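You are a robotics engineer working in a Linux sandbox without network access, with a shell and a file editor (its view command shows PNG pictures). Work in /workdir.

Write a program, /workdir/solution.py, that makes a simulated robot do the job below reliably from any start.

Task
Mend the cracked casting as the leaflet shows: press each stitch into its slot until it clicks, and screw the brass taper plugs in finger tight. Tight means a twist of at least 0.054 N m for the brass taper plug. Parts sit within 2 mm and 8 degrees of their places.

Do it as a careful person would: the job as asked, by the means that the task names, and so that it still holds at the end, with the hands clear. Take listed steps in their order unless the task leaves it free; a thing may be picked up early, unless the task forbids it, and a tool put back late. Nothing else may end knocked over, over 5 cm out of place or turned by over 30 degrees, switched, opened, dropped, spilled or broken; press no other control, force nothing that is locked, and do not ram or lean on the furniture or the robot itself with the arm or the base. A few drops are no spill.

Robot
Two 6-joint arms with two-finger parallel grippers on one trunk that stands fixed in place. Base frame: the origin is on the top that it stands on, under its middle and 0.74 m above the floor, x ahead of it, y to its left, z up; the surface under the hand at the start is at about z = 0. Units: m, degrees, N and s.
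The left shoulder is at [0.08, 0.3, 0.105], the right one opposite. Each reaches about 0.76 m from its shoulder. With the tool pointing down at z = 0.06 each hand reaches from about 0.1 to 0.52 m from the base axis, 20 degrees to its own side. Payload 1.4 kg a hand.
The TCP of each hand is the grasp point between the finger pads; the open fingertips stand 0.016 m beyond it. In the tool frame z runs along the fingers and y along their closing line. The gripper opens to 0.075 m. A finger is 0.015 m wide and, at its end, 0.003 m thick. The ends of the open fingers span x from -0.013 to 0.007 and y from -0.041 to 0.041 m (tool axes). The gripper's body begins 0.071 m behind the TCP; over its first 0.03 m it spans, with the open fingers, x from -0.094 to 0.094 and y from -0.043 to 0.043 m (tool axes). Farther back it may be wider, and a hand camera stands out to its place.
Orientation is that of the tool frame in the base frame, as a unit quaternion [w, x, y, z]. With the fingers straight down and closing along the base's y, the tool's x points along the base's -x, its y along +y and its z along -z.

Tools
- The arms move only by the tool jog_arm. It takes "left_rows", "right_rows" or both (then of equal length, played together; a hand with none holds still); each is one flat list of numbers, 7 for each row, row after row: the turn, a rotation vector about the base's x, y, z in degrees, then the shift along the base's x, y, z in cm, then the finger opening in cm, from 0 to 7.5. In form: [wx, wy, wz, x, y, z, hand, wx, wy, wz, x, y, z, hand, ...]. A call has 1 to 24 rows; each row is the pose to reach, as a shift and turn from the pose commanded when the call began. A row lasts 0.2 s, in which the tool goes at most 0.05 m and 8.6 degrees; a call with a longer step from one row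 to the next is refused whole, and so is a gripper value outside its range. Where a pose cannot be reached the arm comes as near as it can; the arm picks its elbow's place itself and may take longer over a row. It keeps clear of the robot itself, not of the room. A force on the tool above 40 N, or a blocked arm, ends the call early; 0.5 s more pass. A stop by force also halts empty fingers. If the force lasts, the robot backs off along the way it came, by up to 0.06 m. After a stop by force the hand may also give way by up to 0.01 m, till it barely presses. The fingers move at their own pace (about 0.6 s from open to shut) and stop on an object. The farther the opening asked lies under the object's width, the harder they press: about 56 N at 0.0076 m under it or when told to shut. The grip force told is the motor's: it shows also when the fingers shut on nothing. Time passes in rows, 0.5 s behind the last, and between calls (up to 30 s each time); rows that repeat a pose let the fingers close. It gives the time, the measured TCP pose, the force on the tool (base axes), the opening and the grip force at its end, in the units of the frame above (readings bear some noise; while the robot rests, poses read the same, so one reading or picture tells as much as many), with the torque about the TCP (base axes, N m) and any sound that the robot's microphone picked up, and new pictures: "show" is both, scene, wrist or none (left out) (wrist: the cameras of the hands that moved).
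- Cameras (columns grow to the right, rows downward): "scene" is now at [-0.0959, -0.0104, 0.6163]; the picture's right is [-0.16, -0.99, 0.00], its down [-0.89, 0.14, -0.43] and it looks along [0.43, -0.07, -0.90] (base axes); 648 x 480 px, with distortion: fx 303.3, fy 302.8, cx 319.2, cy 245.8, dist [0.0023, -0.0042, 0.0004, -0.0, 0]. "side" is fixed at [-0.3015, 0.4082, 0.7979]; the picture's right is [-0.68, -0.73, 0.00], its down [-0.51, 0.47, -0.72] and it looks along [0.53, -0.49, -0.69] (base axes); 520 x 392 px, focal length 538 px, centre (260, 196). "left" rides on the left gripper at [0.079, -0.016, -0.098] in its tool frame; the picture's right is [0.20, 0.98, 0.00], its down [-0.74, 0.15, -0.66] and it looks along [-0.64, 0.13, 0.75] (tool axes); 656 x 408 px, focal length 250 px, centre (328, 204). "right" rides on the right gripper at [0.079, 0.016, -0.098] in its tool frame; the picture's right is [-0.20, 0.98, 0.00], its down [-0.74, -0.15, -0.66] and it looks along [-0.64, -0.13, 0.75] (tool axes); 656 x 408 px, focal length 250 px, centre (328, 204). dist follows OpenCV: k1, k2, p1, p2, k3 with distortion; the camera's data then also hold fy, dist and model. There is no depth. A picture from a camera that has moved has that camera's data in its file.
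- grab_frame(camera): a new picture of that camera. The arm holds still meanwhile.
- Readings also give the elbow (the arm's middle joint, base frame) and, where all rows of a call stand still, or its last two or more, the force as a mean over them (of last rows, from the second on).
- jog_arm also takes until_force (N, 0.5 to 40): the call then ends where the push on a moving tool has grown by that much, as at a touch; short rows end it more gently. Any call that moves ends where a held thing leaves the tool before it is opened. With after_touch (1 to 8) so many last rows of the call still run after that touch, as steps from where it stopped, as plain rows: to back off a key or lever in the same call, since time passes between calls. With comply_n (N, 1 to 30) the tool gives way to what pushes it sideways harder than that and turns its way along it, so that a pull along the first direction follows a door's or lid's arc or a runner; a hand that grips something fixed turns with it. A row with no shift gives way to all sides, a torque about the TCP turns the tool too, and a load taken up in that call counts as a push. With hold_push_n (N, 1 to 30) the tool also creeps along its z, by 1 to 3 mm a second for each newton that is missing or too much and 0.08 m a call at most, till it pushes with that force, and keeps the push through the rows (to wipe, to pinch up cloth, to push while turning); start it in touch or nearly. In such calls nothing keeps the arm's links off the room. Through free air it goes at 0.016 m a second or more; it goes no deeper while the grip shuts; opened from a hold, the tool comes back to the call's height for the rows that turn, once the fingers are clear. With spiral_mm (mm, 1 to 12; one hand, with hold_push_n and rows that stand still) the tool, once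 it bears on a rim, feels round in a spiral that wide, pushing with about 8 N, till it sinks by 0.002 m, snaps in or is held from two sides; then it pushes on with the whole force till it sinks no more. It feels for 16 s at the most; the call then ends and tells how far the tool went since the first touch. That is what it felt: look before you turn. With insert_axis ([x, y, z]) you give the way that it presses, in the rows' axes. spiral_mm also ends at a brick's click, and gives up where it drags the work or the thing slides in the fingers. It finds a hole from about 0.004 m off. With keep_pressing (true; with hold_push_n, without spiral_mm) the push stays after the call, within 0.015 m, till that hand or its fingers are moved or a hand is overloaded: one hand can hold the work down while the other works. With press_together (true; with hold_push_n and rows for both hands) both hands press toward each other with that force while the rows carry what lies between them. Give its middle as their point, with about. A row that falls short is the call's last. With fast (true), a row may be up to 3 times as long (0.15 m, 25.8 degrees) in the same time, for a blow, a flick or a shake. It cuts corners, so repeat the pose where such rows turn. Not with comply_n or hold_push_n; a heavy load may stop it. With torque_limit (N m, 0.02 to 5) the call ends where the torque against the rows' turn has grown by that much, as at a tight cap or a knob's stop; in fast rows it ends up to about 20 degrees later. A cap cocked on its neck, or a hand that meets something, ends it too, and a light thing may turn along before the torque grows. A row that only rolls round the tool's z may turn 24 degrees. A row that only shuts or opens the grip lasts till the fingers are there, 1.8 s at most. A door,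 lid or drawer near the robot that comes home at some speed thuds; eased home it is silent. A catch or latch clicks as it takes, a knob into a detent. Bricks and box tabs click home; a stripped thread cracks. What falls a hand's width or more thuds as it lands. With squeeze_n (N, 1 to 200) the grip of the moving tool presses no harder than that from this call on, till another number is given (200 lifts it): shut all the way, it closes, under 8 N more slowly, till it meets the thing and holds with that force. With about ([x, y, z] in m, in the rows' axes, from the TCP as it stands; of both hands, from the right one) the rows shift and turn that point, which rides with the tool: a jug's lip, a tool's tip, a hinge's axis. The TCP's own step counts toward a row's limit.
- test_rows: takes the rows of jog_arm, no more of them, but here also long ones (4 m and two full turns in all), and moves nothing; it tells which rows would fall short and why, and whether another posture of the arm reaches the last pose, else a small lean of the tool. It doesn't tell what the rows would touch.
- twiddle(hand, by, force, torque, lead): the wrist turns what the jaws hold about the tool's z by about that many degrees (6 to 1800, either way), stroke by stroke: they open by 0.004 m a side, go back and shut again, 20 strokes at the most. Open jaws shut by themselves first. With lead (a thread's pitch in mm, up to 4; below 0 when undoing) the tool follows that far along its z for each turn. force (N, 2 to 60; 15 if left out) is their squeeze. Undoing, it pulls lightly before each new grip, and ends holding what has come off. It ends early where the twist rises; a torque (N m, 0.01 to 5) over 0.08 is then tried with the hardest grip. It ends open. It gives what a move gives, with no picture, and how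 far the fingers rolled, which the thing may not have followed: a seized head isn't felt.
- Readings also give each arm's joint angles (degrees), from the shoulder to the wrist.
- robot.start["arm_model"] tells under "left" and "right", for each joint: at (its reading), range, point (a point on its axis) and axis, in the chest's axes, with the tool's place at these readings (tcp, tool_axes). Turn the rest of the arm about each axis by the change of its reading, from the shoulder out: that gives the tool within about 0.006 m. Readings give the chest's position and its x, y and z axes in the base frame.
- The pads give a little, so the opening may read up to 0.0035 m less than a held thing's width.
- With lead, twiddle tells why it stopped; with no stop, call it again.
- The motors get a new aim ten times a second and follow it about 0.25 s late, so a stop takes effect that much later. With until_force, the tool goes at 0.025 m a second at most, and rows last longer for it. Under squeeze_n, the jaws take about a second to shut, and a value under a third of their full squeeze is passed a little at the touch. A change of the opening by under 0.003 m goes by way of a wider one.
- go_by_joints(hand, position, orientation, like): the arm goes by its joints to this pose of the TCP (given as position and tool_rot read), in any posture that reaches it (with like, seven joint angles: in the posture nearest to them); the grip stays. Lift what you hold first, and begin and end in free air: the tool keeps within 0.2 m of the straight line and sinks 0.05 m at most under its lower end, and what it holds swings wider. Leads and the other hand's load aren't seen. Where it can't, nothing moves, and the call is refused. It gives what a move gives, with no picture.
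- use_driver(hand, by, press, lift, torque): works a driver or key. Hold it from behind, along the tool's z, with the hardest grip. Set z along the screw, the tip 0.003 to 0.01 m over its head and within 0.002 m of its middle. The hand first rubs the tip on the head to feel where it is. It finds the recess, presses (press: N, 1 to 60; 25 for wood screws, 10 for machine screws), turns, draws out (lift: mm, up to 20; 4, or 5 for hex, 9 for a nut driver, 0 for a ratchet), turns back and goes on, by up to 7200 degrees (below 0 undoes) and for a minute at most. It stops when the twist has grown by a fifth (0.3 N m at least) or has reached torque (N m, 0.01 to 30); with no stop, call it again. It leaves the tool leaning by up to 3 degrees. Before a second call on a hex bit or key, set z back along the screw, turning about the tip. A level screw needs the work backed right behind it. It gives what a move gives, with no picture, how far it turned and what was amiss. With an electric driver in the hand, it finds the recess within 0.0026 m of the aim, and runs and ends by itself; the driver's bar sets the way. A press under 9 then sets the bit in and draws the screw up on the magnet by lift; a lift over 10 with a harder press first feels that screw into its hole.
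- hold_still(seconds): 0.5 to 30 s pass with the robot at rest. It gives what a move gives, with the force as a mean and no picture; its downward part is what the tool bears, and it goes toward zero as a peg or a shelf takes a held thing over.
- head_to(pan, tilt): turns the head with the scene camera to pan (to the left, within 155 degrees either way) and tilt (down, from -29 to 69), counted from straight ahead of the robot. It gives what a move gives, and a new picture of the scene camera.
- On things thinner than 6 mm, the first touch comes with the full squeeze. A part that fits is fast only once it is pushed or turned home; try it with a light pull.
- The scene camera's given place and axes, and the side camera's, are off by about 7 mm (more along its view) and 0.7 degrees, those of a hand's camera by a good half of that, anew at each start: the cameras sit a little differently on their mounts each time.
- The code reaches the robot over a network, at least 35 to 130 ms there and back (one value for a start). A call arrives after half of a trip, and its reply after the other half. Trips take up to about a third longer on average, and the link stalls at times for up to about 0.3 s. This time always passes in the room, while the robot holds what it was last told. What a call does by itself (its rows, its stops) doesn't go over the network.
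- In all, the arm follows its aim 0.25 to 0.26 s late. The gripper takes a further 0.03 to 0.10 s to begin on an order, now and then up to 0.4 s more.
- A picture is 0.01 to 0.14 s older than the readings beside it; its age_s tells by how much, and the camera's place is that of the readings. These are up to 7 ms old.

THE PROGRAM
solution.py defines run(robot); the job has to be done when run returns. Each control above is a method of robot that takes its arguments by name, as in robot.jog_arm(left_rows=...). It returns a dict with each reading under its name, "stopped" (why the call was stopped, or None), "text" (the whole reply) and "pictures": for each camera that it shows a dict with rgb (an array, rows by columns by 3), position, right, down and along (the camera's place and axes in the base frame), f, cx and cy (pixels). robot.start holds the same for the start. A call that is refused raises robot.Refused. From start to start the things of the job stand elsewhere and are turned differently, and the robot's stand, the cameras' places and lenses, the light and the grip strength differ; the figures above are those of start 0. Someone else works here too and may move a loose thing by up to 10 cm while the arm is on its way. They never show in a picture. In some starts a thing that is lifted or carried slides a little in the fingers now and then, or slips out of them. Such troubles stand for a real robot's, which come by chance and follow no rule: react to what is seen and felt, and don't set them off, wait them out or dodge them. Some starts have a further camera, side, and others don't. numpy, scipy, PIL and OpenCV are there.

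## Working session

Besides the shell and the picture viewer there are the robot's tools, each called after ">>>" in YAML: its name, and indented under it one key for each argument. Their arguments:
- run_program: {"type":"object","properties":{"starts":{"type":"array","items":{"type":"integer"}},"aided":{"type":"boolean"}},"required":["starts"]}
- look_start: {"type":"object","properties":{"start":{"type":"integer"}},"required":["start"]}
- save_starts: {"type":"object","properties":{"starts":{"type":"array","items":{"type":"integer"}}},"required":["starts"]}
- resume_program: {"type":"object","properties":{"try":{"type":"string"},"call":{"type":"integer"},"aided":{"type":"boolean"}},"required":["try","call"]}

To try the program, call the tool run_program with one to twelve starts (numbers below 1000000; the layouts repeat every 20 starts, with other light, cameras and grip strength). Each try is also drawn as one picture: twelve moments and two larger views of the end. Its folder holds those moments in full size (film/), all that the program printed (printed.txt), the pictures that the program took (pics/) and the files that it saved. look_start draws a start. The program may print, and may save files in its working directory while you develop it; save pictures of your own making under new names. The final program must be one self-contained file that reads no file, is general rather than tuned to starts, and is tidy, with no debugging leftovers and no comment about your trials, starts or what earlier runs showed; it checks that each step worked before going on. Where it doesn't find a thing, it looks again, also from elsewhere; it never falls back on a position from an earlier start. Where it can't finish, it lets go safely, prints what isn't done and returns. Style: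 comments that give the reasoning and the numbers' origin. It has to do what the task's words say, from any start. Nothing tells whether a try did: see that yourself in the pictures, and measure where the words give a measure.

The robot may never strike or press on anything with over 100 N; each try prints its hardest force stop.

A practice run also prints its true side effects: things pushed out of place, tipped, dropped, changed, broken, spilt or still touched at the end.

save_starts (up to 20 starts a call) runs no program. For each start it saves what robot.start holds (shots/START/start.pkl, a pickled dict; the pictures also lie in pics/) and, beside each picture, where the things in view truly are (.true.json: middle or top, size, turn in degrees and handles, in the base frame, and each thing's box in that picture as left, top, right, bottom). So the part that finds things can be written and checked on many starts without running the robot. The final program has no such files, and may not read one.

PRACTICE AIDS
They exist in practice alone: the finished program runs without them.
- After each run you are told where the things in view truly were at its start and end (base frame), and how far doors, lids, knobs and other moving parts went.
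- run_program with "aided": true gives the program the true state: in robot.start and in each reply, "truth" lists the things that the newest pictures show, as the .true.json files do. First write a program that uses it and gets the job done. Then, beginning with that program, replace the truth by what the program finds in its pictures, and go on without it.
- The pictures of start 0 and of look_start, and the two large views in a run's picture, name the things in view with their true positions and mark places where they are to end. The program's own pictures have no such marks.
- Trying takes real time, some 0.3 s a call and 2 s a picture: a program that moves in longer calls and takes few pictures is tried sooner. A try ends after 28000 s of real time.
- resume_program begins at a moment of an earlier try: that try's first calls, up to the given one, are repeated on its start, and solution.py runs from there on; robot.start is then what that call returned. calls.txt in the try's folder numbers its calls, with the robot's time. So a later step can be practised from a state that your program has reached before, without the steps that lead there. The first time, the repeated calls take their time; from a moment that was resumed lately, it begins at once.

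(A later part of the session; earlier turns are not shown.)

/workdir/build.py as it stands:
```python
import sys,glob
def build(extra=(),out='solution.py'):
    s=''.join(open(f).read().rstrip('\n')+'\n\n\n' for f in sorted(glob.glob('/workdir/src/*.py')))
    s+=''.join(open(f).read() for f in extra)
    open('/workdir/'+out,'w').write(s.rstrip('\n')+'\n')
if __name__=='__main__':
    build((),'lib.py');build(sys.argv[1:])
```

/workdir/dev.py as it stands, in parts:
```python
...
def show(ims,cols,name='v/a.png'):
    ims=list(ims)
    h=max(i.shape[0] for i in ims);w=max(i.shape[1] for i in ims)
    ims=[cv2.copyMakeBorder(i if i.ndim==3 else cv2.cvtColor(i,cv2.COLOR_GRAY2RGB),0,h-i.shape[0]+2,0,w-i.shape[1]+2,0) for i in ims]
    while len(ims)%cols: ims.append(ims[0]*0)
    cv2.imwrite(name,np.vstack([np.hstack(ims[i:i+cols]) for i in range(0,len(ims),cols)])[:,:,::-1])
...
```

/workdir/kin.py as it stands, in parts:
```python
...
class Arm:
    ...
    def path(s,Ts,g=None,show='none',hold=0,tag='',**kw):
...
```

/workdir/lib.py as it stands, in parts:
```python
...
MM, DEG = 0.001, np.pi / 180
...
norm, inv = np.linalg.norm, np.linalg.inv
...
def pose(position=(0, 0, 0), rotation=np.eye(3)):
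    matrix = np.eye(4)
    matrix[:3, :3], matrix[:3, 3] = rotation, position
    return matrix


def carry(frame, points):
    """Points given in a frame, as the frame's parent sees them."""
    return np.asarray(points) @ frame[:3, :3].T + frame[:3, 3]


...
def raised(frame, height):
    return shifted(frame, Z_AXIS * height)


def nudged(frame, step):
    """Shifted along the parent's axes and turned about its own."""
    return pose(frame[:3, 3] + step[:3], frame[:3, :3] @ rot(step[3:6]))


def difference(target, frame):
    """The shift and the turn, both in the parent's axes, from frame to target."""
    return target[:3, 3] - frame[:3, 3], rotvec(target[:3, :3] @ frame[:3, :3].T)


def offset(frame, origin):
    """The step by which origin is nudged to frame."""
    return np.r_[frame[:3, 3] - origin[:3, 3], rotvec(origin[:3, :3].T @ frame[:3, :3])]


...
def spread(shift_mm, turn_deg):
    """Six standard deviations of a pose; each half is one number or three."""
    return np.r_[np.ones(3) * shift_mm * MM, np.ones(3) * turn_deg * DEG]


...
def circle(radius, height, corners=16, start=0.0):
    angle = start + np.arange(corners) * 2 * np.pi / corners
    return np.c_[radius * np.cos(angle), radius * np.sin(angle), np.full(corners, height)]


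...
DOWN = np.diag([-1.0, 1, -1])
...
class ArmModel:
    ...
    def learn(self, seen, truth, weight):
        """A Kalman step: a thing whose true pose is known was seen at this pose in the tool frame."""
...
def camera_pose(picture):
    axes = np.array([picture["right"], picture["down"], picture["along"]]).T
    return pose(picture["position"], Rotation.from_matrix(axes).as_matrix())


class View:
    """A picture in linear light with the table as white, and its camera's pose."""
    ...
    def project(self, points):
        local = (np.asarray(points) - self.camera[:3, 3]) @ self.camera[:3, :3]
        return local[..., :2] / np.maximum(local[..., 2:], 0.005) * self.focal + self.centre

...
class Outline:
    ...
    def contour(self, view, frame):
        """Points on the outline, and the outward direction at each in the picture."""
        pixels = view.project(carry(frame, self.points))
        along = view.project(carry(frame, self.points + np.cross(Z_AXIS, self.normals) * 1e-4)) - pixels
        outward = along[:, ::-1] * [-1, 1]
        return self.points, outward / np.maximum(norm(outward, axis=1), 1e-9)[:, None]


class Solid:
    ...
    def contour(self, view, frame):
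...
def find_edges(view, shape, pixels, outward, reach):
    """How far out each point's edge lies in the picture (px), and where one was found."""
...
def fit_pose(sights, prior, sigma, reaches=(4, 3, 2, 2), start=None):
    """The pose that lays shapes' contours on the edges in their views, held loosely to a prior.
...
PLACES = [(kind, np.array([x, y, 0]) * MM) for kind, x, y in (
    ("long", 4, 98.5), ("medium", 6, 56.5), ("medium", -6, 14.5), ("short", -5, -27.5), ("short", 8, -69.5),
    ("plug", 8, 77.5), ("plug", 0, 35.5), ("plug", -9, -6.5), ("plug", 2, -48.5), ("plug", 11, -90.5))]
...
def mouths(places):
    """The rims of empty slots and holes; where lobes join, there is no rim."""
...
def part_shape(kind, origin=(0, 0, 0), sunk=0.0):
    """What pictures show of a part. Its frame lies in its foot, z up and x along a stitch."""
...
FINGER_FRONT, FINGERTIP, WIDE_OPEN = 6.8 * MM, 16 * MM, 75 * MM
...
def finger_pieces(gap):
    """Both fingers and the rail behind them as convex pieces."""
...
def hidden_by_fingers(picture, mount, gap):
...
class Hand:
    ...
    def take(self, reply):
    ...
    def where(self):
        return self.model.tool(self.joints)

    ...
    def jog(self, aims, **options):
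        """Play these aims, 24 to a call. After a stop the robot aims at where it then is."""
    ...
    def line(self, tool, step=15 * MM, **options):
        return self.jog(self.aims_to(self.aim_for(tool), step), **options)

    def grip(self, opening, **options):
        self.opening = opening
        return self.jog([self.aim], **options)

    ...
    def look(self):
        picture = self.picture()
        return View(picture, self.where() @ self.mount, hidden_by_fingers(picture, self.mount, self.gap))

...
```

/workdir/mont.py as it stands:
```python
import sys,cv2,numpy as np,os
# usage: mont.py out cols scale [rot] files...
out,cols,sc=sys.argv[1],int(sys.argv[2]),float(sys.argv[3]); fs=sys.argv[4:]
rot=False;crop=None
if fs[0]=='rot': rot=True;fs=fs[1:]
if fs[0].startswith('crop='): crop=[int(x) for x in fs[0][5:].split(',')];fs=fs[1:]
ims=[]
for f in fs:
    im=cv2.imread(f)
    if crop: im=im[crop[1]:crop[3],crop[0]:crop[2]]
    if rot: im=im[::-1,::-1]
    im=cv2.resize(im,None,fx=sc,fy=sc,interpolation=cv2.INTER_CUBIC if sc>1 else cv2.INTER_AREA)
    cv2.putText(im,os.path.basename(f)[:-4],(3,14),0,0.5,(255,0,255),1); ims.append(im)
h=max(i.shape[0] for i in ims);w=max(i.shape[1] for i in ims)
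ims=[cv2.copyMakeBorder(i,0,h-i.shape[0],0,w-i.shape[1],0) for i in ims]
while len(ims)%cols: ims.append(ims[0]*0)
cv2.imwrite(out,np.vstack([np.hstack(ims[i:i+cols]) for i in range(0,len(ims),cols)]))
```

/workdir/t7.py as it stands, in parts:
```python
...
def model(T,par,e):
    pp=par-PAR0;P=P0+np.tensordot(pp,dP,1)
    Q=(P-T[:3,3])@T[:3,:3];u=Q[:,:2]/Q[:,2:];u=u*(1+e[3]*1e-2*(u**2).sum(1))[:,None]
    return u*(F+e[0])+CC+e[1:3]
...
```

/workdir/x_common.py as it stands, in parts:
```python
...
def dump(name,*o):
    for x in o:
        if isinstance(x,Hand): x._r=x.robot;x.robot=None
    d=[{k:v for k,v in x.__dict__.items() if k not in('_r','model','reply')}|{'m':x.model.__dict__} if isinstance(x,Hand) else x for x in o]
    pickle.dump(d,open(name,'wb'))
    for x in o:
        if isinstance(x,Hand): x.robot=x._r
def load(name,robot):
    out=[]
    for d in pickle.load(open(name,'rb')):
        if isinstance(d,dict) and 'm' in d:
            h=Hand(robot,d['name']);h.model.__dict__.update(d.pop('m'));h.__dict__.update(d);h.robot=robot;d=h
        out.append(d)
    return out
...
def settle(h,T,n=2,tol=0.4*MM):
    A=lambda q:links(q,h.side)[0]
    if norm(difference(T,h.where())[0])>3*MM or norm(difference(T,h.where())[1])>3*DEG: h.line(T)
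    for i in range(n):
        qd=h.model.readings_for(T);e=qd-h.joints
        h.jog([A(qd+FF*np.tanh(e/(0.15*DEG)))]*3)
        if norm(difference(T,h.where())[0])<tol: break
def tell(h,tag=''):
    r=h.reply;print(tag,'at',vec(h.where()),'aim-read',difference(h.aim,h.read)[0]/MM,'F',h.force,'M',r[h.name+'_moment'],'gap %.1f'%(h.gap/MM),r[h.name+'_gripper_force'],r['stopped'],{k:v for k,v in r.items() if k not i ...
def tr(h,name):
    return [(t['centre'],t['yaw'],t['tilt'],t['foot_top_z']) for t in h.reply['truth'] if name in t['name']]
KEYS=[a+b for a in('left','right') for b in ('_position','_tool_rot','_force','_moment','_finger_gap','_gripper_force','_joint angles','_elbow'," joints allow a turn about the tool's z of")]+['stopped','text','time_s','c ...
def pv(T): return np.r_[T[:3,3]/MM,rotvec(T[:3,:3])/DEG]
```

View /workdir/v/a.png

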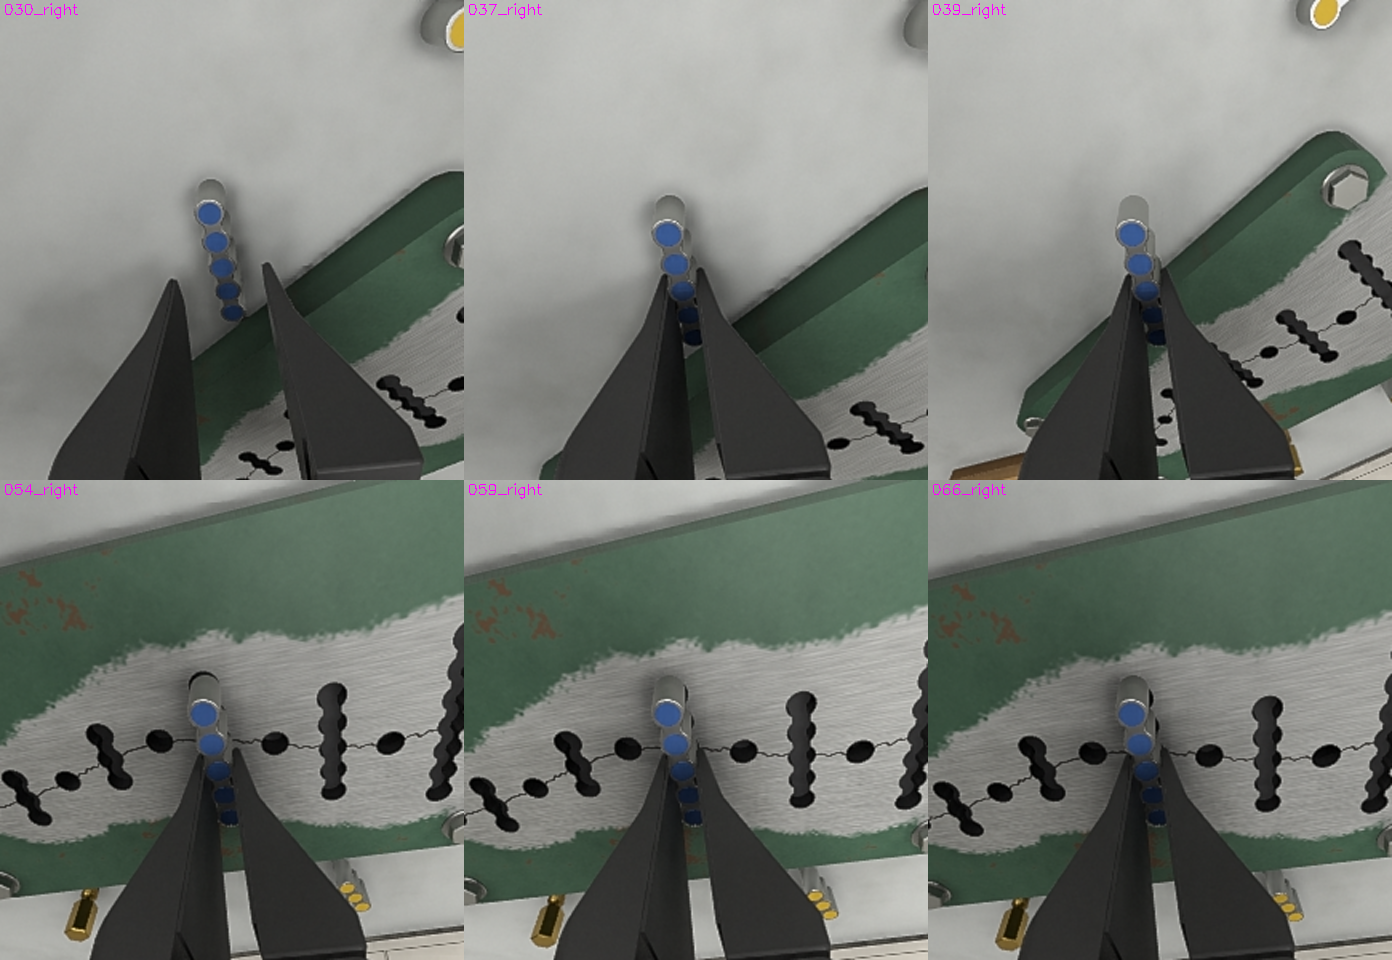

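```bash
cd /workdir; cat >> dev.py <<'E'
import json
def pic(path):
    c=json.load(open(path.replace('.png','.json')));c['rgb']=cv2.imread(path)[:,:,::-1].copy();return c
E
cat > t15.py <<'E'
from lib import *
import lib,pickle,dev
np.set_printoptions(precision=2,suppress=True,linewidth=170)
d,casting,held=pickle.load(open('runs/006_start7/state.pkl','rb'));X=d['mount']
for n in ('054','056','059','066'):
    p=dev.pic(f'runs/006_start7/pics/{n}_right.png');cam=camera_pose(p)
    v=View(p,cam,hidden_by_fingers(p,X,0.0088))
    S=casting@pose(PLACES[2][1]);v.camera=S@inv(held)@X
    f=fit_pose([(v,mouths(PLACES[:2]+PLACES[3:]))],casting,spread(10,3),(10,8,5,3,2,2));v.camera=casting@inv(f.frame)@v.camera
    print(n,f.matched,f.in_sight)
    for r in (3.9,3.8,3.7,3.6):
        lib.DISC_RADIUS=r*MM;sh=part_shape('medium')
        P=v.camera@inv(X)@held
        g=fit_pose([(v,sh)],P,spread(3,(0.5,0.5,1)),(4,3,2,2,2))
        pts,out=sh.contour(v,g.frame);o,k=find_edges(v,sh,v.project(carry(g.frame,pts)),out,2)
        print('  ',r,g.matched,g.in_sight,offset(g.frame,S)/spread(1,1),o[k].mean().round(2),o[k].std().round(2),(inv(v.camera@inv(X))@g.frame)[:3,3]/MM)
print(np.where(k,o,np.nan).reshape(5,12))
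im=cv2.resize(p['rgb'][100:230,280:380],None,fx=7,fy=7,interpolation=cv2.INTER_CUBIC)
for q in v.project(carry(g.frame,pts))[k]: cv2.circle(im,tuple(np.int32((q-[280,100]+0.5)*7)),2,(255,0,0),-1)
dev.show([im],1)
E
python3 t15.py
```

```text
054 192 192
   3.9 29 29 [ 1.45  0.63  1.13  0.1  -0.37  0.05] -0.25 0.24 [ 4.06 -1.19 25.48]
   3.8 29 30 [ 1.17  0.81  1.53  0.09 -0.37  0.36] -0.1 0.28 [ 4.33 -1.01 25.08]
   3.7 27 29 [ 0.71  0.96  2.18  0.08 -0.3   0.44] 0.01 0.26 [ 4.79 -0.86 24.42]
   3.6 27 28 [ 0.19  1.11  3.03  0.06 -0.21  0.47] 0.17 0.23 [ 5.31 -0.7  23.58]
056 191 192
   3.9 29 30 [-0.06 -0.21  0.5  -0.05 -0.19  0.24] -0.27 0.32 [ 4.2  -1.17 25.22]
   3.8 29 30 [-0.33 -0.03  0.84 -0.05 -0.19  0.35] -0.11 0.29 [ 4.47 -0.99 24.88]
   3.7 27 29 [-0.7   0.11  1.43 -0.06 -0.13  0.53] 0.04 0.26 [ 4.84 -0.85 24.29]
   3.6 28 28 [-1.21  0.25  2.22 -0.1   0.01  0.47] 0.18 0.21 [ 5.35 -0.71 23.49]
059 190 192
   3.9 28 29 [-0.6  -0.66 -1.31 -0.18  0.13  0.2 ] -0.25 0.34 [ 3.91 -1.2  25.58]
   3.8 29 30 [-1.06 -0.52 -0.74 -0.17  0.1   0.21] -0.18 0.2 [ 4.37 -1.05 25.01]
   3.7 28 29 [-1.44 -0.37 -0.22 -0.19  0.21  0.54] -0.01 0.28 [ 4.75 -0.9  24.49]
   3.6 28 29 [-1.8  -0.29  0.33 -0.22  0.31  0.48] 0.17 0.25 [ 5.12 -0.81 23.95]
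066 191 192
   3.9 29 29 [-1.49 -1.14 -3.11 -0.07 -0.24 -0.07] -0.25 0.29 [ 4.02 -1.32 25.52]
   3.8 29 30 [-1.86 -0.85 -2.57 -0.05 -0.23  0.3 ] -0.14 0.19 [ 4.39 -1.03 24.98]
   3.7 29 30 [-2.24 -0.73 -2.08 -0.07 -0.14  0.45] 0.06 0.24 [ 4.76 -0.9  24.48]
   3.6 27 29 [-2.73 -0.6  -1.34 -0.09 -0.06  0.4 ] 0.16 0.26 [ 5.25 -0.77 23.74]
[[ 0.16  0.37  0.28  0.05  0.16  0.21  0.27 -0.27  0.02  0.32  0.11  0.26]
 [  nan   nan   nan  0.07  0.14  0.22  0.15 -0.02 -0.19  0.16  0.36  0.04]
 [-0.26   nan   nan   nan   nan   nan   nan  0.44  0.2    nan -0.4   0.33]
 [ 0.03   nan   nan   nan   nan   nan  0.46   nan   nan   nan   nan   nan]
 [  nan  1.     nan   nan   nan   nan   nan   nan   nan   nan   nan   nan]]
```

View /workdir/v/a.png

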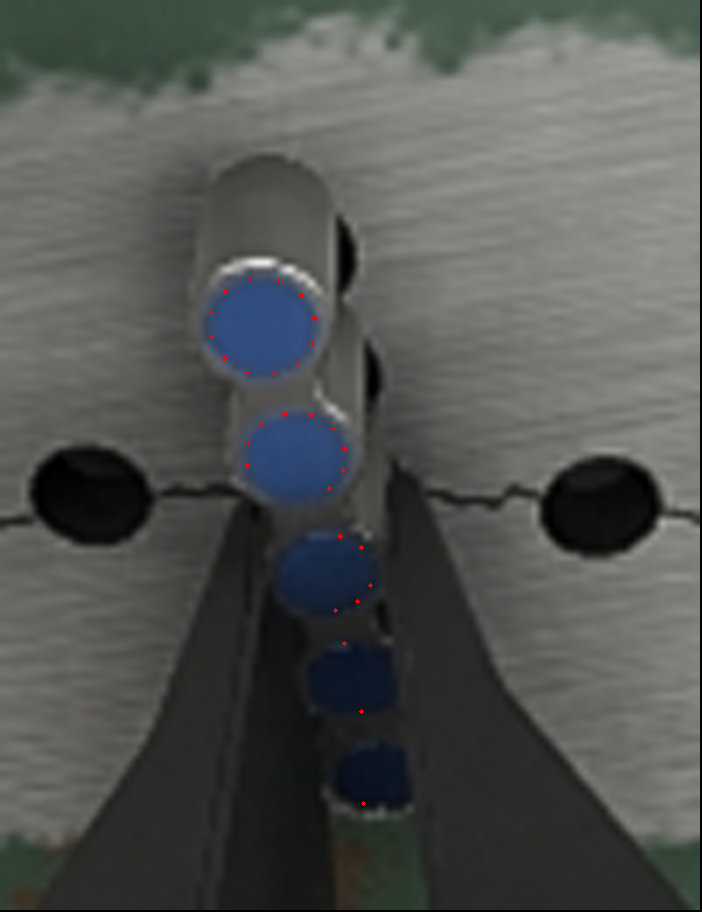

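```bash
cd /workdir; cat > t15.py <<'E'
from lib import *
import lib,pickle,dev
np.set_printoptions(precision=2,suppress=True,linewidth=170)
d,casting,held=pickle.load(open('runs/006_start7/state.pkl','rb'));X=d['mount']
def near_mask(p,X,gap):
    mask=np.zeros((408,656),np.uint8)
    for piece in finger_pieces(gap)[4:]:
        piece=piece.copy();piece[:,2]=np.minimum(piece[:,2],0.008)
        l=carry(inv(X),piece);cv2.fillConvexPoly(mask,cv2.convexHull(np.int32((l[:,:2]/l[:,2:]*p['f']+[328,204]).round())),1)
    return mask
for n in ('054','056','059','066'):
    p=dev.pic(f'runs/006_start7/pics/{n}_right.png');cam=camera_pose(p)
    v=View(p,cam,hidden_by_fingers(p,X,0.0088))
    S=casting@pose(PLACES[2][1]);v.camera=S@inv(held)@X
    f=fit_pose([(v,mouths(PLACES[:2]+PLACES[3:]))],casting,spread(10,3),(10,8,5,3,2,2));v.camera=casting@inv(f.frame)@v.camera
    print(n,f.matched,f.in_sight)
    v=View(p,v.camera,near_mask(p,X,0.0088))
    for r in (3.9,3.7,3.6,3.5):
        lib.DISC_RADIUS=r*MM;sh=part_shape('medium')
        P=v.camera@inv(X)@held
        g=fit_pose([(v,sh)],P,spread(3,(0.5,0.5,1)),(4,3,2,2,2))
        pts,out=sh.contour(v,g.frame);o,k=find_edges(v,sh,v.project(carry(g.frame,pts)),out,2)
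        print('  ',r,g.matched,g.in_sight,offset(g.frame,S)/spread(1,1),o[k].mean().round(2),o[k].std().round(2),(inv(v.camera@inv(X))@g.frame)[:3,3]/MM)
print(np.where(k,o,np.nan).reshape(5,12))
for n in ('025','030'):
    p=dev.pic(f'runs/006_start7/pics/{n}_right.png')
E
python3 t15.py
```

```text
054 192 192
   3.9 45 48 [ 1.38  1.01  1.38  0.11 -0.5   1.04] -0.25 0.38 [ 4.12 -0.81 25.23]
   3.7 47 50 [ 0.74  1.01  2.18  0.04 -0.32  0.74] 0.01 0.32 [ 4.76 -0.81 24.43]
   3.6 46 50 [ 0.24  1.09  2.86  0.02 -0.14  0.65] 0.15 0.34 [ 5.26 -0.73 23.74]
   3.5 48 50 [-0.19  1.15  3.51  0.02 -0.14  0.5 ] 0.28 0.33 [ 5.69 -0.66 23.09]
056 191 192
   3.9 46 48 [ 0.06  0.14  0.48 -0.04 -0.25  1.12] -0.24 0.38 [ 4.08 -0.83 25.24]
   3.7 48 50 [-0.7   0.18  1.44 -0.1  -0.15  0.76] 0.01 0.31 [ 4.84 -0.78 24.27]
   3.6 48 50 [-1.16  0.26  2.16 -0.14 -0.01  0.58] 0.15 0.31 [ 5.3  -0.7  23.55]
   3.5 45 50 [-1.71  0.34  2.97 -0.14  0.05  0.52] 0.27 0.32 [ 5.85 -0.62 22.74]
059 190 192
   3.9 45 48 [-0.6  -0.39 -1.23 -0.15  0.03  1.04] -0.27 0.42 [ 3.91 -0.92 25.5 ]
   3.7 46 50 [-1.46 -0.29 -0.1  -0.22  0.14  0.73] -0.05 0.34 [ 4.77 -0.82 24.38]
   3.6 46 50 [-1.91 -0.21  0.61 -0.25  0.27  0.63] 0.12 0.34 [ 5.22 -0.74 23.67]
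   3.5 43 50 [-2.45 -0.14  1.48 -0.26  0.35  0.5 ] 0.23 0.39 [ 5.77 -0.66 22.79]
066 191 192
   3.9 45 48 [-1.51 -0.68 -2.94 -0.05 -0.34  1.11] -0.31 0.35 [ 4.03 -0.86 25.34]
   3.7 48 50 [-2.28 -0.63 -1.94 -0.1  -0.17  0.72] -0.03 0.28 [ 4.8  -0.81 24.34]
   3.6 47 50 [-2.68 -0.6  -1.41 -0.13 -0.02  0.55] 0.12 0.32 [ 5.2  -0.77 23.8 ]
   3.5 47 50 [-3.13 -0.52 -0.78 -0.15  0.03  0.58] 0.25 0.31 [ 5.65 -0.69 23.18]
[[ 0.54  0.55  0.43  0.11  0.21  0.14  0.04 -0.09  0.38  0.34  0.4   0.58]
 [ 0.46  0.41  0.47  0.11  0.19  0.27  0.24  0.08 -0.03  0.44  0.47  0.24]
 [-0.16  0.4   0.27  0.26 -0.02  0.    0.9   0.6   0.34  0.03 -0.3   0.52]
 [ 0.09  0.06  0.14  0.13 -0.99  0.28  0.59  0.37   nan   nan   nan   nan]
 [  nan  1.    0.01  0.06 -0.15  0.51  0.6    nan   nan   nan   nan   nan]]
```

```bash
cd /workdir; cat > e4.py <<'E'
def run(robot):
    h,casting,held=load('/workdir/runs/006_start7/state.pkl',robot)
    S=casting@pose(PLACES[2][1])
    h.jog([h.aim]*3,hold_push_n=12,spiral_mm=4);tell(h,'spiral');print(h.reply['text'][-900:]);h.aim=h.read
    h.look();print('err',offset(h.where()@held,S)/spread(1,1),tr(h,'medium'))
    h.grip(0.02);tell(h,'open');h.look();print(tr(h,'medium'))
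    h.line(raised(h.where(),0.025));h.grip(0.0);h.look();print(tr(h,'medium'))
    dump('state.pkl',h,casting,held)
E
python3 build.py x_common.py e4.py; sed -i 's/^def tr(h,name):/def tr(h,name,x=0.29):/' x_common.py
```

```text
(no output)
```

>>> resume_program:
  try: "runs/006_start7"
  call: 29
  aided: true

```text
start 7: the program ran to its end; ended at 65 s after 7 calls; force stops 0; side effects: none; picture: runs/007_start7/film.png
truly, at the start (base frame, m): long stitch middle [0.315, 0.21, 0.009], turned -148.0 degrees; brass taper plug middle [0.393, -0.2, 0.018], turned 12.0 degrees; medium stitch middle [0.212, 0.119, 0.009], turned -39.0 degrees; brass taper plug middle [0.256, -0.526, 0.018], turned -21.0 degrees; medium stitch middle [0.186, -0.134, 0.009], turned -125.0 degrees; brass taper plug middle [0.375, -0.505, 0.018], turned -72.0 degrees; short stitch middle [0.403, -0.112, 0.009], turned -66.0 degrees; brass taper plug middle [0.384, -0.264, 0.018], turned 28.0 degrees; short stitch middle [0.182, -0.033, 0.009], turned 179.0 degrees; brass taper plug middle [0.327, -0.462, 0.018], turned -138.0 degrees; yellow plug middle [0.335, 0.337, 0.006], turned 179.0 degrees; black plug middle [0.303, 0.281, 0.006], turned 179.0 degrees; drilled block middle [0.302, -0.388, 0.011], turned -114.0 degrees; blue plug middle [0.271, 0.337, 0.006], turned 179.0 degrees; winding tester middle [0.46, 0.455, 0.055], turned -90.0 degrees; brown plug middle [0.239, 0.281, 0.006], turned 179.0 degrees
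truly, at the end (base frame, m): long stitch middle [0.315, 0.21, 0.009], turned -148.0 degrees; brass taper plug middle [0.393, -0.2, 0.018], turned 12.0 degrees; medium stitch middle [0.212, 0.119, 0.009], turned -39.0 degrees; brass taper plug middle [0.256, -0.526, 0.018], turned -21.0 degrees; medium stitch middle [0.185, -0.138, 0.009], turned -124.0 degrees; brass taper plug middle [0.375, -0.505, 0.018], turned -72.0 degrees; short stitch middle [0.403, -0.112, 0.009], turned -66.0 degrees; brass taper plug middle [0.384, -0.264, 0.018], turned 28.0 degrees; short stitch middle [0.182, -0.033, 0.009], turned 179.0 degrees; yellow plug middle [0.335, 0.337, 0.006], turned 179.0 degrees; black plug middle [0.303, 0.281, 0.006], turned 179.0 degrees; blue plug middle [0.271, 0.337, 0.006], turned 179.0 degrees; winding tester middle [0.46, 0.455, 0.055], turned -90.0 degrees; brown plug middle [0.239, 0.281, 0.006], turned 179.0 degrees; red plug middle [0.207, 0.337, 0.006], turned 179.0 degrees; grey plug middle [0.175, 0.281, 0.006], turned 179.0 degrees
spiral at [ 185.47 -148.01   21.44    2.38   -0.62  -33.54] aim-read [ 96.28 -24.56  31.43] F [1.5 1.2 9.1] M [-0.03, -0.16, 0.05] gap 8.8 52.2 None {'left_mean force': [-0.05, -0.02, 0.0], 'right_mean force': [0.93, -0.31, 9.24], 'the right tool went since the first touch': [0.001, -0.0019, 0.0002]}
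ft_tool_rot: [-0.002, -0.004, 1.0, -0.003]
left_force: [-0.1, 0.3, -0.1]
left_mean force: [-0.05, -0.02, 0.0]
left_moment: [0.01, 0.0, -0.01]
left_finger_gap: 0.0751
left_gripper_force: 0.1
left_joint angles: [0.3, 24.8, 0.0, 73.0, 82.4, 89.6, 0.8]
left_elbow: [0.191, 0.2991, 0.345]
right_position: [0.1921, -0.1458, 0.0218]
right_tool_rot: [-0.011, 0.283, 0.959, -0.004]
right_force: [1.5, 1.2, 9.1]
right_mean force: [0.93, -0.31, 9.24]
right_moment: [-0.03, -0.16, 0.05]
right_finger_gap: 0.0088
right_gripper_force: 52.2
right_joint angles: [37.0, -6.7, 0.0, 135.3, 52.5, 89.2, 69.9]
right_elbow: [0.051, -0.307, 0.3671]
right joints allow a turn about the tool's z of: [40.0, -210.0]
the right tool went since the first touch: [0.001, -0.0019, 0.0002]
chest position: [-0.0001, -0.0001, 0.105]
chest axes: [[1.0, 0.0, 0.0001], [0.0, 1.0, 0.0], [-0.0001, 0.0, 1.0]]
head pan, tilt: [-15.1, 58.0]
err [-97.35  29.07 -27.1    2.77  -0.82 -34.52] [([0.212, 0.119, 0.009], -39.0, 0, [0.0, 0.017]), ([0.187, -0.136, 0.009], -124.0, 3, [0.0, 0.018])]
open at [ 182.4  -152.3    19.67    0.78   -0.3   -33.57] aim-read [3.2 4.4 1.4] F [ 0.8 -0.6  1.5] M [0.07, -0.03, 0.03] gap 20.0 0.1 None {'left_mean force': [-0.14, 0.04, -0.05], 'right_mean force': [0.67, -0.55, 3.0]}
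[([0.212, 0.119, 0.009], -39.0, 0, [0.0, 0.017]), ([0.186, -0.137, 0.009], -124.0, 1, [0.0, 0.017])]
[([0.212, 0.119, 0.009], -39.0, 0, [0.0, 0.017]), ([0.185, -0.138, 0.009], -124.0, 0, [0.0, 0.017])]
```

```bash
cd /workdir; cat >> x_common.py <<'E'
def anchor(h):
    r=h.reply;n=h.name
    h.take(h.robot.go_by_joints(hand=n,position=r[n+'_position'],orientation=r[n+'_tool_rot'],like=r[n+'_joint angles']))
    w,x,y,z=r[n+'_tool_rot'];h.aim=pose(r[n+'_position'],Rotation.from_quat([x,y,z,w]).as_matrix())
_dump=dump
def dump(name,*o):
    print('DUMP',name,'at time',max(x.reply['time_s'] for x in o if isinstance(x,Hand)));_dump(name,*o)
def tr(h,name):
    P=h.where()[:3,3];L=[t for t in h.reply['truth'] if name in t['name']]
    if not L: return None
    t=min(L,key=lambda t:norm(t['centre']-P));return (t['centre'],t['yaw'],t['tilt'],t['foot_top_z'])
E
cat > e4.py <<'E'
def run(robot):
    h,casting,held=load('/workdir/runs/006_start7/state.pkl',robot);tell(h,'start')
    S=casting@pose(PLACES[2][1])
    h.jog([h.aim]*3,hold_push_n=12,spiral_mm=4);tell(h,'spiral');h.aim=h.read
    h.look();print('err',offset(h.where()@held,S)/spread(1,1),tr(h,'medium'))
    h.grip(0.02);tell(h,'open');h.look();print(tr(h,'medium'))
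    h.jog([raised(h.aim,z*MM) for z in (10,20,25)]);tell(h,'up');anchor(h);tell(h,'anchor');h.grip(0.0);h.look();print(tr(h,'medium'))
    dump('state.pkl',h,casting,held)
E
python3 build.py x_common.py e4.py; sed -n 41,45p runs/006_start7/calls.txt
```

```text
41 55.7 s jog_arm
42 56.9 s jog_arm
43 57.9 s jog_arm
44 59.3 s jog_arm
45 60.3 s jog_arm
```

>>> resume_program:
  try: "runs/006_start7"
  call: 43
  aided: true

```text
start 7: the program ran to its end; ended at 82 s after 8 calls; force stops 0; side effects: none; picture: runs/008_start7/film.png
truly, at the start (base frame, m): long stitch middle [0.315, 0.21, 0.009], turned -148.0 degrees; brass taper plug middle [0.393, -0.2, 0.018], turned 12.0 degrees; medium stitch middle [0.212, 0.119, 0.009], turned -39.0 degrees; brass taper plug middle [0.256, -0.526, 0.018], turned -21.0 degrees; medium stitch middle [0.186, -0.134, 0.009], turned -125.0 degrees; brass taper plug middle [0.375, -0.505, 0.018], turned -72.0 degrees; short stitch middle [0.403, -0.112, 0.009], turned -66.0 degrees; brass taper plug middle [0.384, -0.264, 0.018], turned 28.0 degrees; short stitch middle [0.182, -0.033, 0.009], turned 179.0 degrees; brass taper plug middle [0.327, -0.462, 0.018], turned -138.0 degrees; yellow plug middle [0.335, 0.337, 0.006], turned 179.0 degrees; black plug middle [0.303, 0.281, 0.006], turned 179.0 degrees; drilled block middle [0.302, -0.388, 0.011], turned -114.0 degrees; blue plug middle [0.271, 0.337, 0.006], turned 179.0 degrees; winding tester middle [0.46, 0.455, 0.055], turned -90.0 degrees; brown plug middle [0.239, 0.281, 0.006], turned 179.0 degrees
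truly, at the end (base frame, m): long stitch middle [0.315, 0.21, 0.009], turned -148.0 degrees; brass taper plug middle [0.393, -0.2, 0.018], turned 12.0 degrees; medium stitch middle [0.212, 0.119, 0.009], turned -39.0 degrees; brass taper plug middle [0.256, -0.526, 0.018], turned -21.0 degrees; medium stitch middle [0.284, -0.169, 0.028], turned -90.0 degrees; brass taper plug middle [0.375, -0.505, 0.018], turned -72.0 degrees; short stitch middle [0.403, -0.112, 0.009], turned -66.0 degrees; brass taper plug middle [0.384, -0.264, 0.018], turned 28.0 degrees; short stitch middle [0.182, -0.033, 0.009], turned 179.0 degrees; brass taper plug middle [0.327, -0.462, 0.018], turned -138.0 degrees; yellow plug middle [0.335, 0.337, 0.006], turned 179.0 degrees; black plug middle [0.303, 0.281, 0.006], turned 179.0 degrees; blue plug middle [0.271, 0.337, 0.006], turned 179.0 degrees; winding tester middle [0.46, 0.455, 0.055], turned -90.0 degrees; brown plug middle [0.239, 0.281, 0.006], turned 179.0 degrees; drilled block middle [0.302, -0.388, 0.011], turned -114.0 degrees
], 'right_mean force': [-0.62, -0.74, -1.51], 'arm_model': {'left': {'at': [0.29, 24.79, 0.0, 72.94, 82.38, 89.62, 0.76], 'range': [[-148.0, 173.0], [-88.0, 118.0], [0.0, 0.0], [2.0, 175.0], [-88.0, 88.0], [2.0, 178.0], [-118.0, 118.0]], 'point': [[0.06, 0.3, -0.0409], [0.08, 0.2999, 0.0], [0.08, 0.2999, 0.0], [0.1907, 0.2993, 0.2397], [0.4415, 0.2981, 0.2662], [0.4809, 0.2979, 0.1921], [0.4413, 0.2979, 0.1569]], 'axis': [[0.0, 0.0, -1.0], [0.005, 1.0, 0.0], [0.0, 0.0, 0.0], [0.005, 1.0, 0.0], [0.005, 1.0, 0.0], [1.0, -0.005, -0.0021], [0.0021, 0.0067, 1.0]], 'slides': [False, False, False, False, False, False, False], 'tcp': [0.397, 0.2966, 0.026], 'tool_axes': [[-1.0, -0.0083, 0.0021], [-0.0083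, 0.9999, -0.0066], [-0.0021, -0.0067, -1.0]]}, 'right': {'at': [-38.54, 5.69, 0.0, 97.61, 77.3, 90.37, -37.91], 'range': [[-148.0, 173.0], [-88.0, 118.0], [0.0, 0.0], [2.0, 175.0], [-88.0, 88.0], [2.0, 178.0], [-118.0, 118.0]], 'point': [[0.06, -0.3, -0.0409], [0.0757, -0.3124, 0.0], [0.0757, -0.3124, 0.0], [0.0961, -0.3287, 0.2627], [0.2934, -0.4859, 0.2647], [0.3237, -0.51, 0.1903], [0.2924, -0.4854, 0.1555]], 'axis': [[0.0, 0.0, 1.0], [0.623, 0.7822, 0.0], [0.0, 0.0, 0.0], [0.623, 0.7822, 0.0], [0.623, 0.7822, 0.0], [-0.7822, 0.623, 0.0106], [-0.0123, 0.0015, -0.9999]], 'slides': [False, False, False, False, False, False, False], 'tcp': [0.2468, -0.4847, 0.025], 'tool_axes': [[-0.9999, 0.0108, 0.0123], [0.0108, 0.9999, 0.0014], [-0.0123, 0.0015, -0.9999]]}}}
spiral at [ 280.78 -175.76   46.15    1.66   -0.94    0.48] aim-read [2.18 1.34 6.43] F [5.  3.8 8.6] M [0.05, 0.22, -0.1] gap 8.8 52.2 None {'left_mean force': [-0.04, -0.02, 0.0], 'right_mean force': [0.96, 1.06, 8.56], 'the right tool went since the first touch': [0.0006, -0.0003, 0.0002]}
err [-2.3  -1.45 -2.46  2.09 -1.   -0.5 ] ([0.281, -0.166, 0.033], -90.0, 2, [0.024, 0.042])
open at [ 277.73 -180.19   44.56    0.5    -0.4     1.13] aim-read [3.1 4.5 1.3] F [1.1 0.7 2. ] M [0.04, 0.0, -0.04] gap 20.0 0.4 None {'left_mean force': [-0.14, 0.05, -0.05], 'right_mean force': [1.72, 1.04, 3.13]}
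([0.281, -0.166, 0.033], -90.0, 1, [0.024, 0.041])
up at [ 276.81 -183.05   66.6    -0.54    0.17    1.  ] aim-read [3.8 7.5 4. ] F [-0.7 -0.7 -2. ] M [0.02, 0.0, 0.01] gap 20.0 0.0 None {}
anchor at [ 276.41 -183.14   66.48   -0.54    0.28    1.  ] aim-read [0.4 0.1 0.1] F [-0.5  1.1 -0.3] M [-0.01, -0.01, -0.01] gap 20.0 0.0 None {}
([0.284, -0.169, 0.028], -90.0, 72, [0.021, 0.035])
DUMP state.pkl at time 82.3
```

```bash
cd /workdir; ls runs src; cat runs/008_start7/calls.txt | tail -9; python3 mont.py v/a.png 3 1.6 crop=190,0,480,300 $(ls runs/008_start7/pics/*right.png | tail -3)
```

```text
runs:
002_start0
003_start0
003_start10
003_start3
003_start7
004_start3
004_start7
005_start7
006_start7
007_start7
008_start7

src:
a_base.py
b_arm.py
c_vision.py
d_things.py
e_gripper.py
f_hand.py
43 57.9 s jog_arm
44 75.5 s jog_arm
45 76.5 s jog_arm
46 77.5 s jog_arm
47 78.4 s jog_arm
48 79.6 s jog_arm
49 80.4 s go_by_joints
50 81.4 s jog_arm
51 82.3 s jog_arm
```

View /workdir/v/a.png

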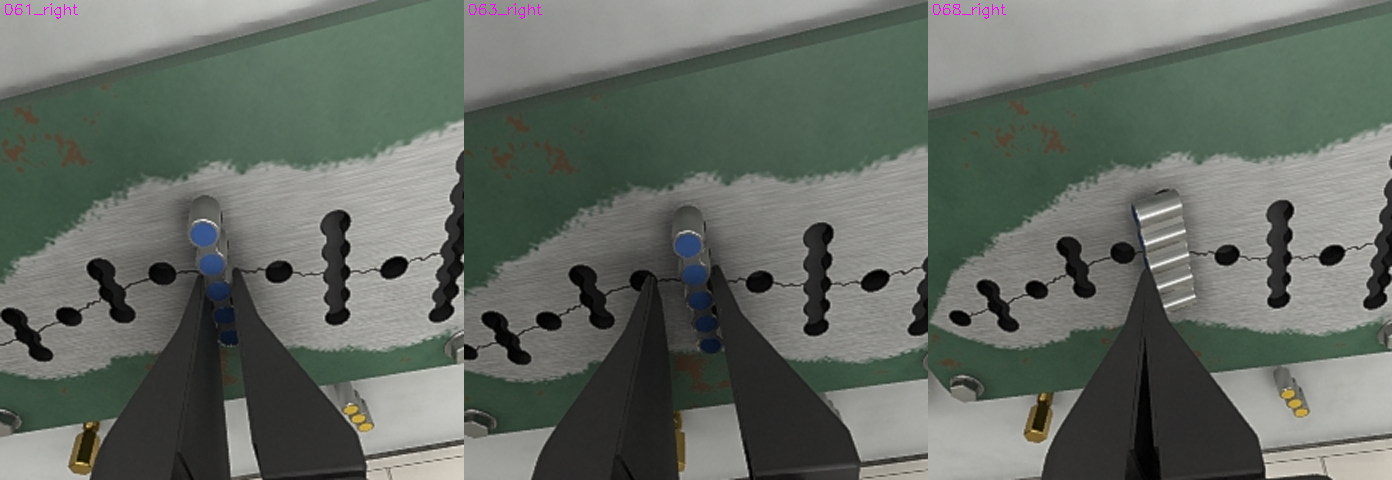

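```bash
cd /workdir; sed -i "s/'truth','pictures'\]/'truth','pictures','arm_model','left_mean force']/" x_common.py
cat > e4.py <<'E'
def run(robot):
    h,casting,held=load('/workdir/runs/006_start7/state.pkl',robot)
    S=casting@pose(PLACES[2][1]);rest=PLACES[:2]+PLACES[3:]
    held[:3,3]=np.array([6.2,-0.6,22.4])*MM
    def err():
        v=h.look();f=fit_pose([(v,mouths(rest))],casting,spread(10,3),(8,5,3,2,2))
        T=casting@inv(f.frame)@h.where();return offset(T@held,S)/spread(1,1),f
    for dx,dy,da in ((0,0,0),(0.7,0,0),(-0.7,0,0),(0,0.7,0),(0,-0.7,0),(1.3,0,0),(-1.3,0,0),(0,1.3,0),(0,-1.3,0),(0,0,1.2),(0,0,-1.2),(0,0,0)):
        G=nudged(S,np.r_[dx,dy,1.5,0,0,da]*spread(1,1))@inv(held)
        for k in range(2):
            settle(h,G);e0,f=err();h.model.learn(inv(h.where())@f.frame,casting,f.weight)
        A=h.aim
        h.jog([raised(A,-d*MM) for d in (1,2,3,4,5,6,6)]);e1,f=err()
        print((dx,dy,da),e0,'->',e1,h.force,tr(h,'medium'),{k:v for k,v in h.reply.items() if k not in KEYS and 'mean' not in k})
        h.jog([raised(A,d*MM) for d in (-3,0,3,3)])
E
python3 build.py x_common.py e4.py
```

```text
(no output)
```

>>> resume_program:
  try: "runs/006_start7"
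  call: 43
  aided: true

```text
start 7: the program ran to its end; ended at 193 s after 110 calls; force stops 0; side effects: st stitch2 is still touched; picture: runs/009_start7/film.png
truly, at the start (base frame, m): long stitch middle [0.315, 0.21, 0.009], turned -148.0 degrees; brass taper plug middle [0.393, -0.2, 0.018], turned 12.0 degrees; medium stitch middle [0.212, 0.119, 0.009], turned -39.0 degrees; brass taper plug middle [0.256, -0.526, 0.018], turned -21.0 degrees; medium stitch middle [0.186, -0.134, 0.009], turned -125.0 degrees; brass taper plug middle [0.375, -0.505, 0.018], turned -72.0 degrees; short stitch middle [0.403, -0.112, 0.009], turned -66.0 degrees; brass taper plug middle [0.384, -0.264, 0.018], turned 28.0 degrees; short stitch middle [0.182, -0.033, 0.009], turned 179.0 degrees; brass taper plug middle [0.327, -0.462, 0.018], turned -138.0 degrees; yellow plug middle [0.335, 0.337, 0.006], turned 179.0 degrees; black plug middle [0.303, 0.281, 0.006], turned 179.0 degrees; drilled block middle [0.302, -0.388, 0.011], turned -114.0 degrees; blue plug middle [0.271, 0.337, 0.006], turned 179.0 degrees; winding tester middle [0.46, 0.455, 0.055], turned -90.0 degrees; brown plug middle [0.239, 0.281, 0.006], turned 179.0 degrees
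truly, at the end (base frame, m): long stitch middle [0.315, 0.21, 0.009], turned -148.0 degrees; brass taper plug middle [0.393, -0.2, 0.018], turned 12.0 degrees; medium stitch middle [0.212, 0.119, 0.009], turned -39.0 degrees; brass taper plug middle [0.256, -0.526, 0.018], turned -21.0 degrees; medium stitch middle [0.285, -0.166, 0.035], turned -90.0 degrees; brass taper plug middle [0.375, -0.505, 0.018], turned -72.0 degrees; short stitch middle [0.403, -0.112, 0.009], turned -66.0 degrees; brass taper plug middle [0.384, -0.264, 0.018], turned 28.0 degrees; short stitch middle [0.182, -0.033, 0.009], turned 179.0 degrees; brass taper plug middle [0.327, -0.462, 0.018], turned -138.0 degrees; yellow plug middle [0.335, 0.337, 0.006], turned 179.0 degrees; black plug middle [0.303, 0.281, 0.006], turned 179.0 degrees; blue plug middle [0.271, 0.337, 0.006], turned 179.0 degrees; winding tester middle [0.46, 0.455, 0.055], turned -90.0 degrees; brown plug middle [0.239, 0.281, 0.006], turned 179.0 degrees; drilled block middle [0.302, -0.388, 0.011], turned -114.0 degrees
(0, 0, 0) [-0.39  0.52  1.43 -0.07 -0.04  0.12] -> [-0.89 -0.16 -1.21 -0.05 -0.01  0.05] [0.6 0.5 4.1] ([0.283, -0.166, 0.031], -90.0, 1, [0.023, 0.04]) {}
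(0.7, 0, 0) [ 0.79  0.39  1.93 -0.03 -0.13 -0.04] -> [ 0.17  0.09 -2.09 -0.1   0.23 -0.03] [-1.2 -0.6  1.6] ([0.284, -0.166, 0.03], -90.0, 1, [0.022, 0.039]) {}
(-0.7, 0, 0) [ 0.02  0.09  1.41 -0.02 -0.1  -0.05] -> [-0.21  0.05 -1.86  0.04 -0.21 -0.  ] [-0.5  0.7 -0.2] ([0.284, -0.166, 0.031], -90.0, 1, [0.022, 0.039]) {}
(0, 0.7, 0) [-0.29  0.61  1.55 -0.02  0.04  0.1 ] -> [-0.75 -0.16 -1.34 -0.16 -0.09  0.05] [ 2.2 -0.1  5.1] ([0.283, -0.166, 0.031], -89.0, 1, [0.022, 0.04]) {}
(0, -0.7, 0) [-0.34 -0.56  1.19 -0.2  -0.05  0.04] -> [ 0.02 -0.03 -2.44  0.25 -0.17 -0.07] [0.3 0.8 0.2] ([0.284, -0.166, 0.03], -90.0, 0, [0.021, 0.039]) {}
(1.3, 0, 0) [ 2.64 -0.1   1.68  0.09 -0.06 -0.06] -> [ 0.05 -0.01 -2.23  0.21  0.52 -0.05] [-0.6 -0.7  1.8] ([0.284, -0.166, 0.03], -90.0, 1, [0.021, 0.039]) {}
(-1.3, 0, 0) [-1.78  0.31  1.62  0.01  0.13  0.1 ] -> [-0.12  0.17 -2.79 -0.05 -0.36  0.1 ] [ 0.  -0.5  0.3] ([0.284, -0.166, 0.03], -89.0, 1, [0.021, 0.038]) {}
(0, 1.3, 0) [ 0.99  2.41  1.56 -0.02 -0.13  0.15] -> [-0.2   0.08 -3.53 -0.47 -0.25  0.14] [0.9 0.8 1.6] ([0.284, -0.166, 0.029], -89.0, 1, [0.02, 0.038]) {}
(0, -1.3, 0) [ 0.17 -1.92  1.36 -0.1   0.1  -0.03] -> [-0.24 -2.08  0.12 -0.15  0.16 -0.05] [3.  2.  8.6] ([0.284, -0.168, 0.033], -90.0, 1, [0.024, 0.042]) {}
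(0, 0, 1.2) [ 1.53  0.24  1.59 -0.03 -0.11  1.04] -> [-0.22 -0.18 -1.38  0.03  0.12  1.05] [-0.2 -1.   5.1] ([0.284, -0.166, 0.031], -88.0, 1, [0.022, 0.04]) {}
(0, 0, -1.2) [-0.47  0.72  1.23 -0.05  0.08 -1.16] -> [ 0.04  0.14 -2.83  0.01  0.08 -1.15] [-1.1  0.   0.5] ([0.284, -0.166, 0.03], -91.0, 1, [0.021, 0.039]) {}
(0, 0, 0) [ 1.83  0.2   2.16  0.13 -0.19 -0.16] -> [-0.17 -0.03 -2.65  0.09  0.42 -0.17] [-0.8 -0.4  1.2] ([0.284, -0.166, 0.03], -90.0, 1, [0.021, 0.039]) {}
```

```bash
cd /workdir; cat > e4.py <<'E'
def run(robot):
    h,casting,held=load('/workdir/runs/006_start7/state.pkl',robot)
    S=casting@pose(PLACES[2][1]);rest=PLACES[:2]+PLACES[3:]
    held[:3,3]=np.array([6.2,-0.6,22.4])*MM
    def err():
        v=h.look();f=fit_pose([(v,mouths(rest))],casting,spread(10,3),(8,5,3,2,2))
        T=casting@inv(f.frame)@h.where();return offset(T@held,S)/spread(1,1),f
    def rep(tag):
        r=h.reply;x={k:v for k,v in r.items() if k not in KEYS and 'mean' not in k};F=h.force;st=r['stopped']
        e1,f=err();print(tag,e1,'lead',difference(h.aim,h.read)[0]/MM,F,h.force,st,x,tr(h,'medium'));return f
    G=raised(S,1.5*MM)@inv(held)
    for k in range(2):
        settle(h,G);e0,f=err();h.model.learn(inv(h.where())@f.frame,casting,f.weight)
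    for k in range(6):
        A=h.aim;h.jog([raised(A,-d*MM) for d in (1,2,2.5,2.5)]);rep('down')
    A=h.aim;h.jog([raised(A,difference(h.read,h.aim)[0][2])]*2);rep('relax')
    h.grip(0.022);rep('open')
    h.line(raised(h.where(),0.02));h.grip(0.0);f=rep('up');h.model.learn(inv(h.where())@f.frame,casting,f.weight)
    settle(h,S@pose([1*MM,0,0.014+FINGERTIP],DOWN));f=rep('above')
    dump('state.pkl',h,casting,held)
    for k in range(9):
        A=h.aim;h.jog([raised(A,-d*MM) for d in (1,2,2.5,2.5)]);rep('press')
        if h.force[2]>32: break
    h.jog([raised(h.aim,d*MM) for d in (10,20,30)]);rep('off')
E
python3 build.py x_common.py e4.py
```

```text
(no output)
```

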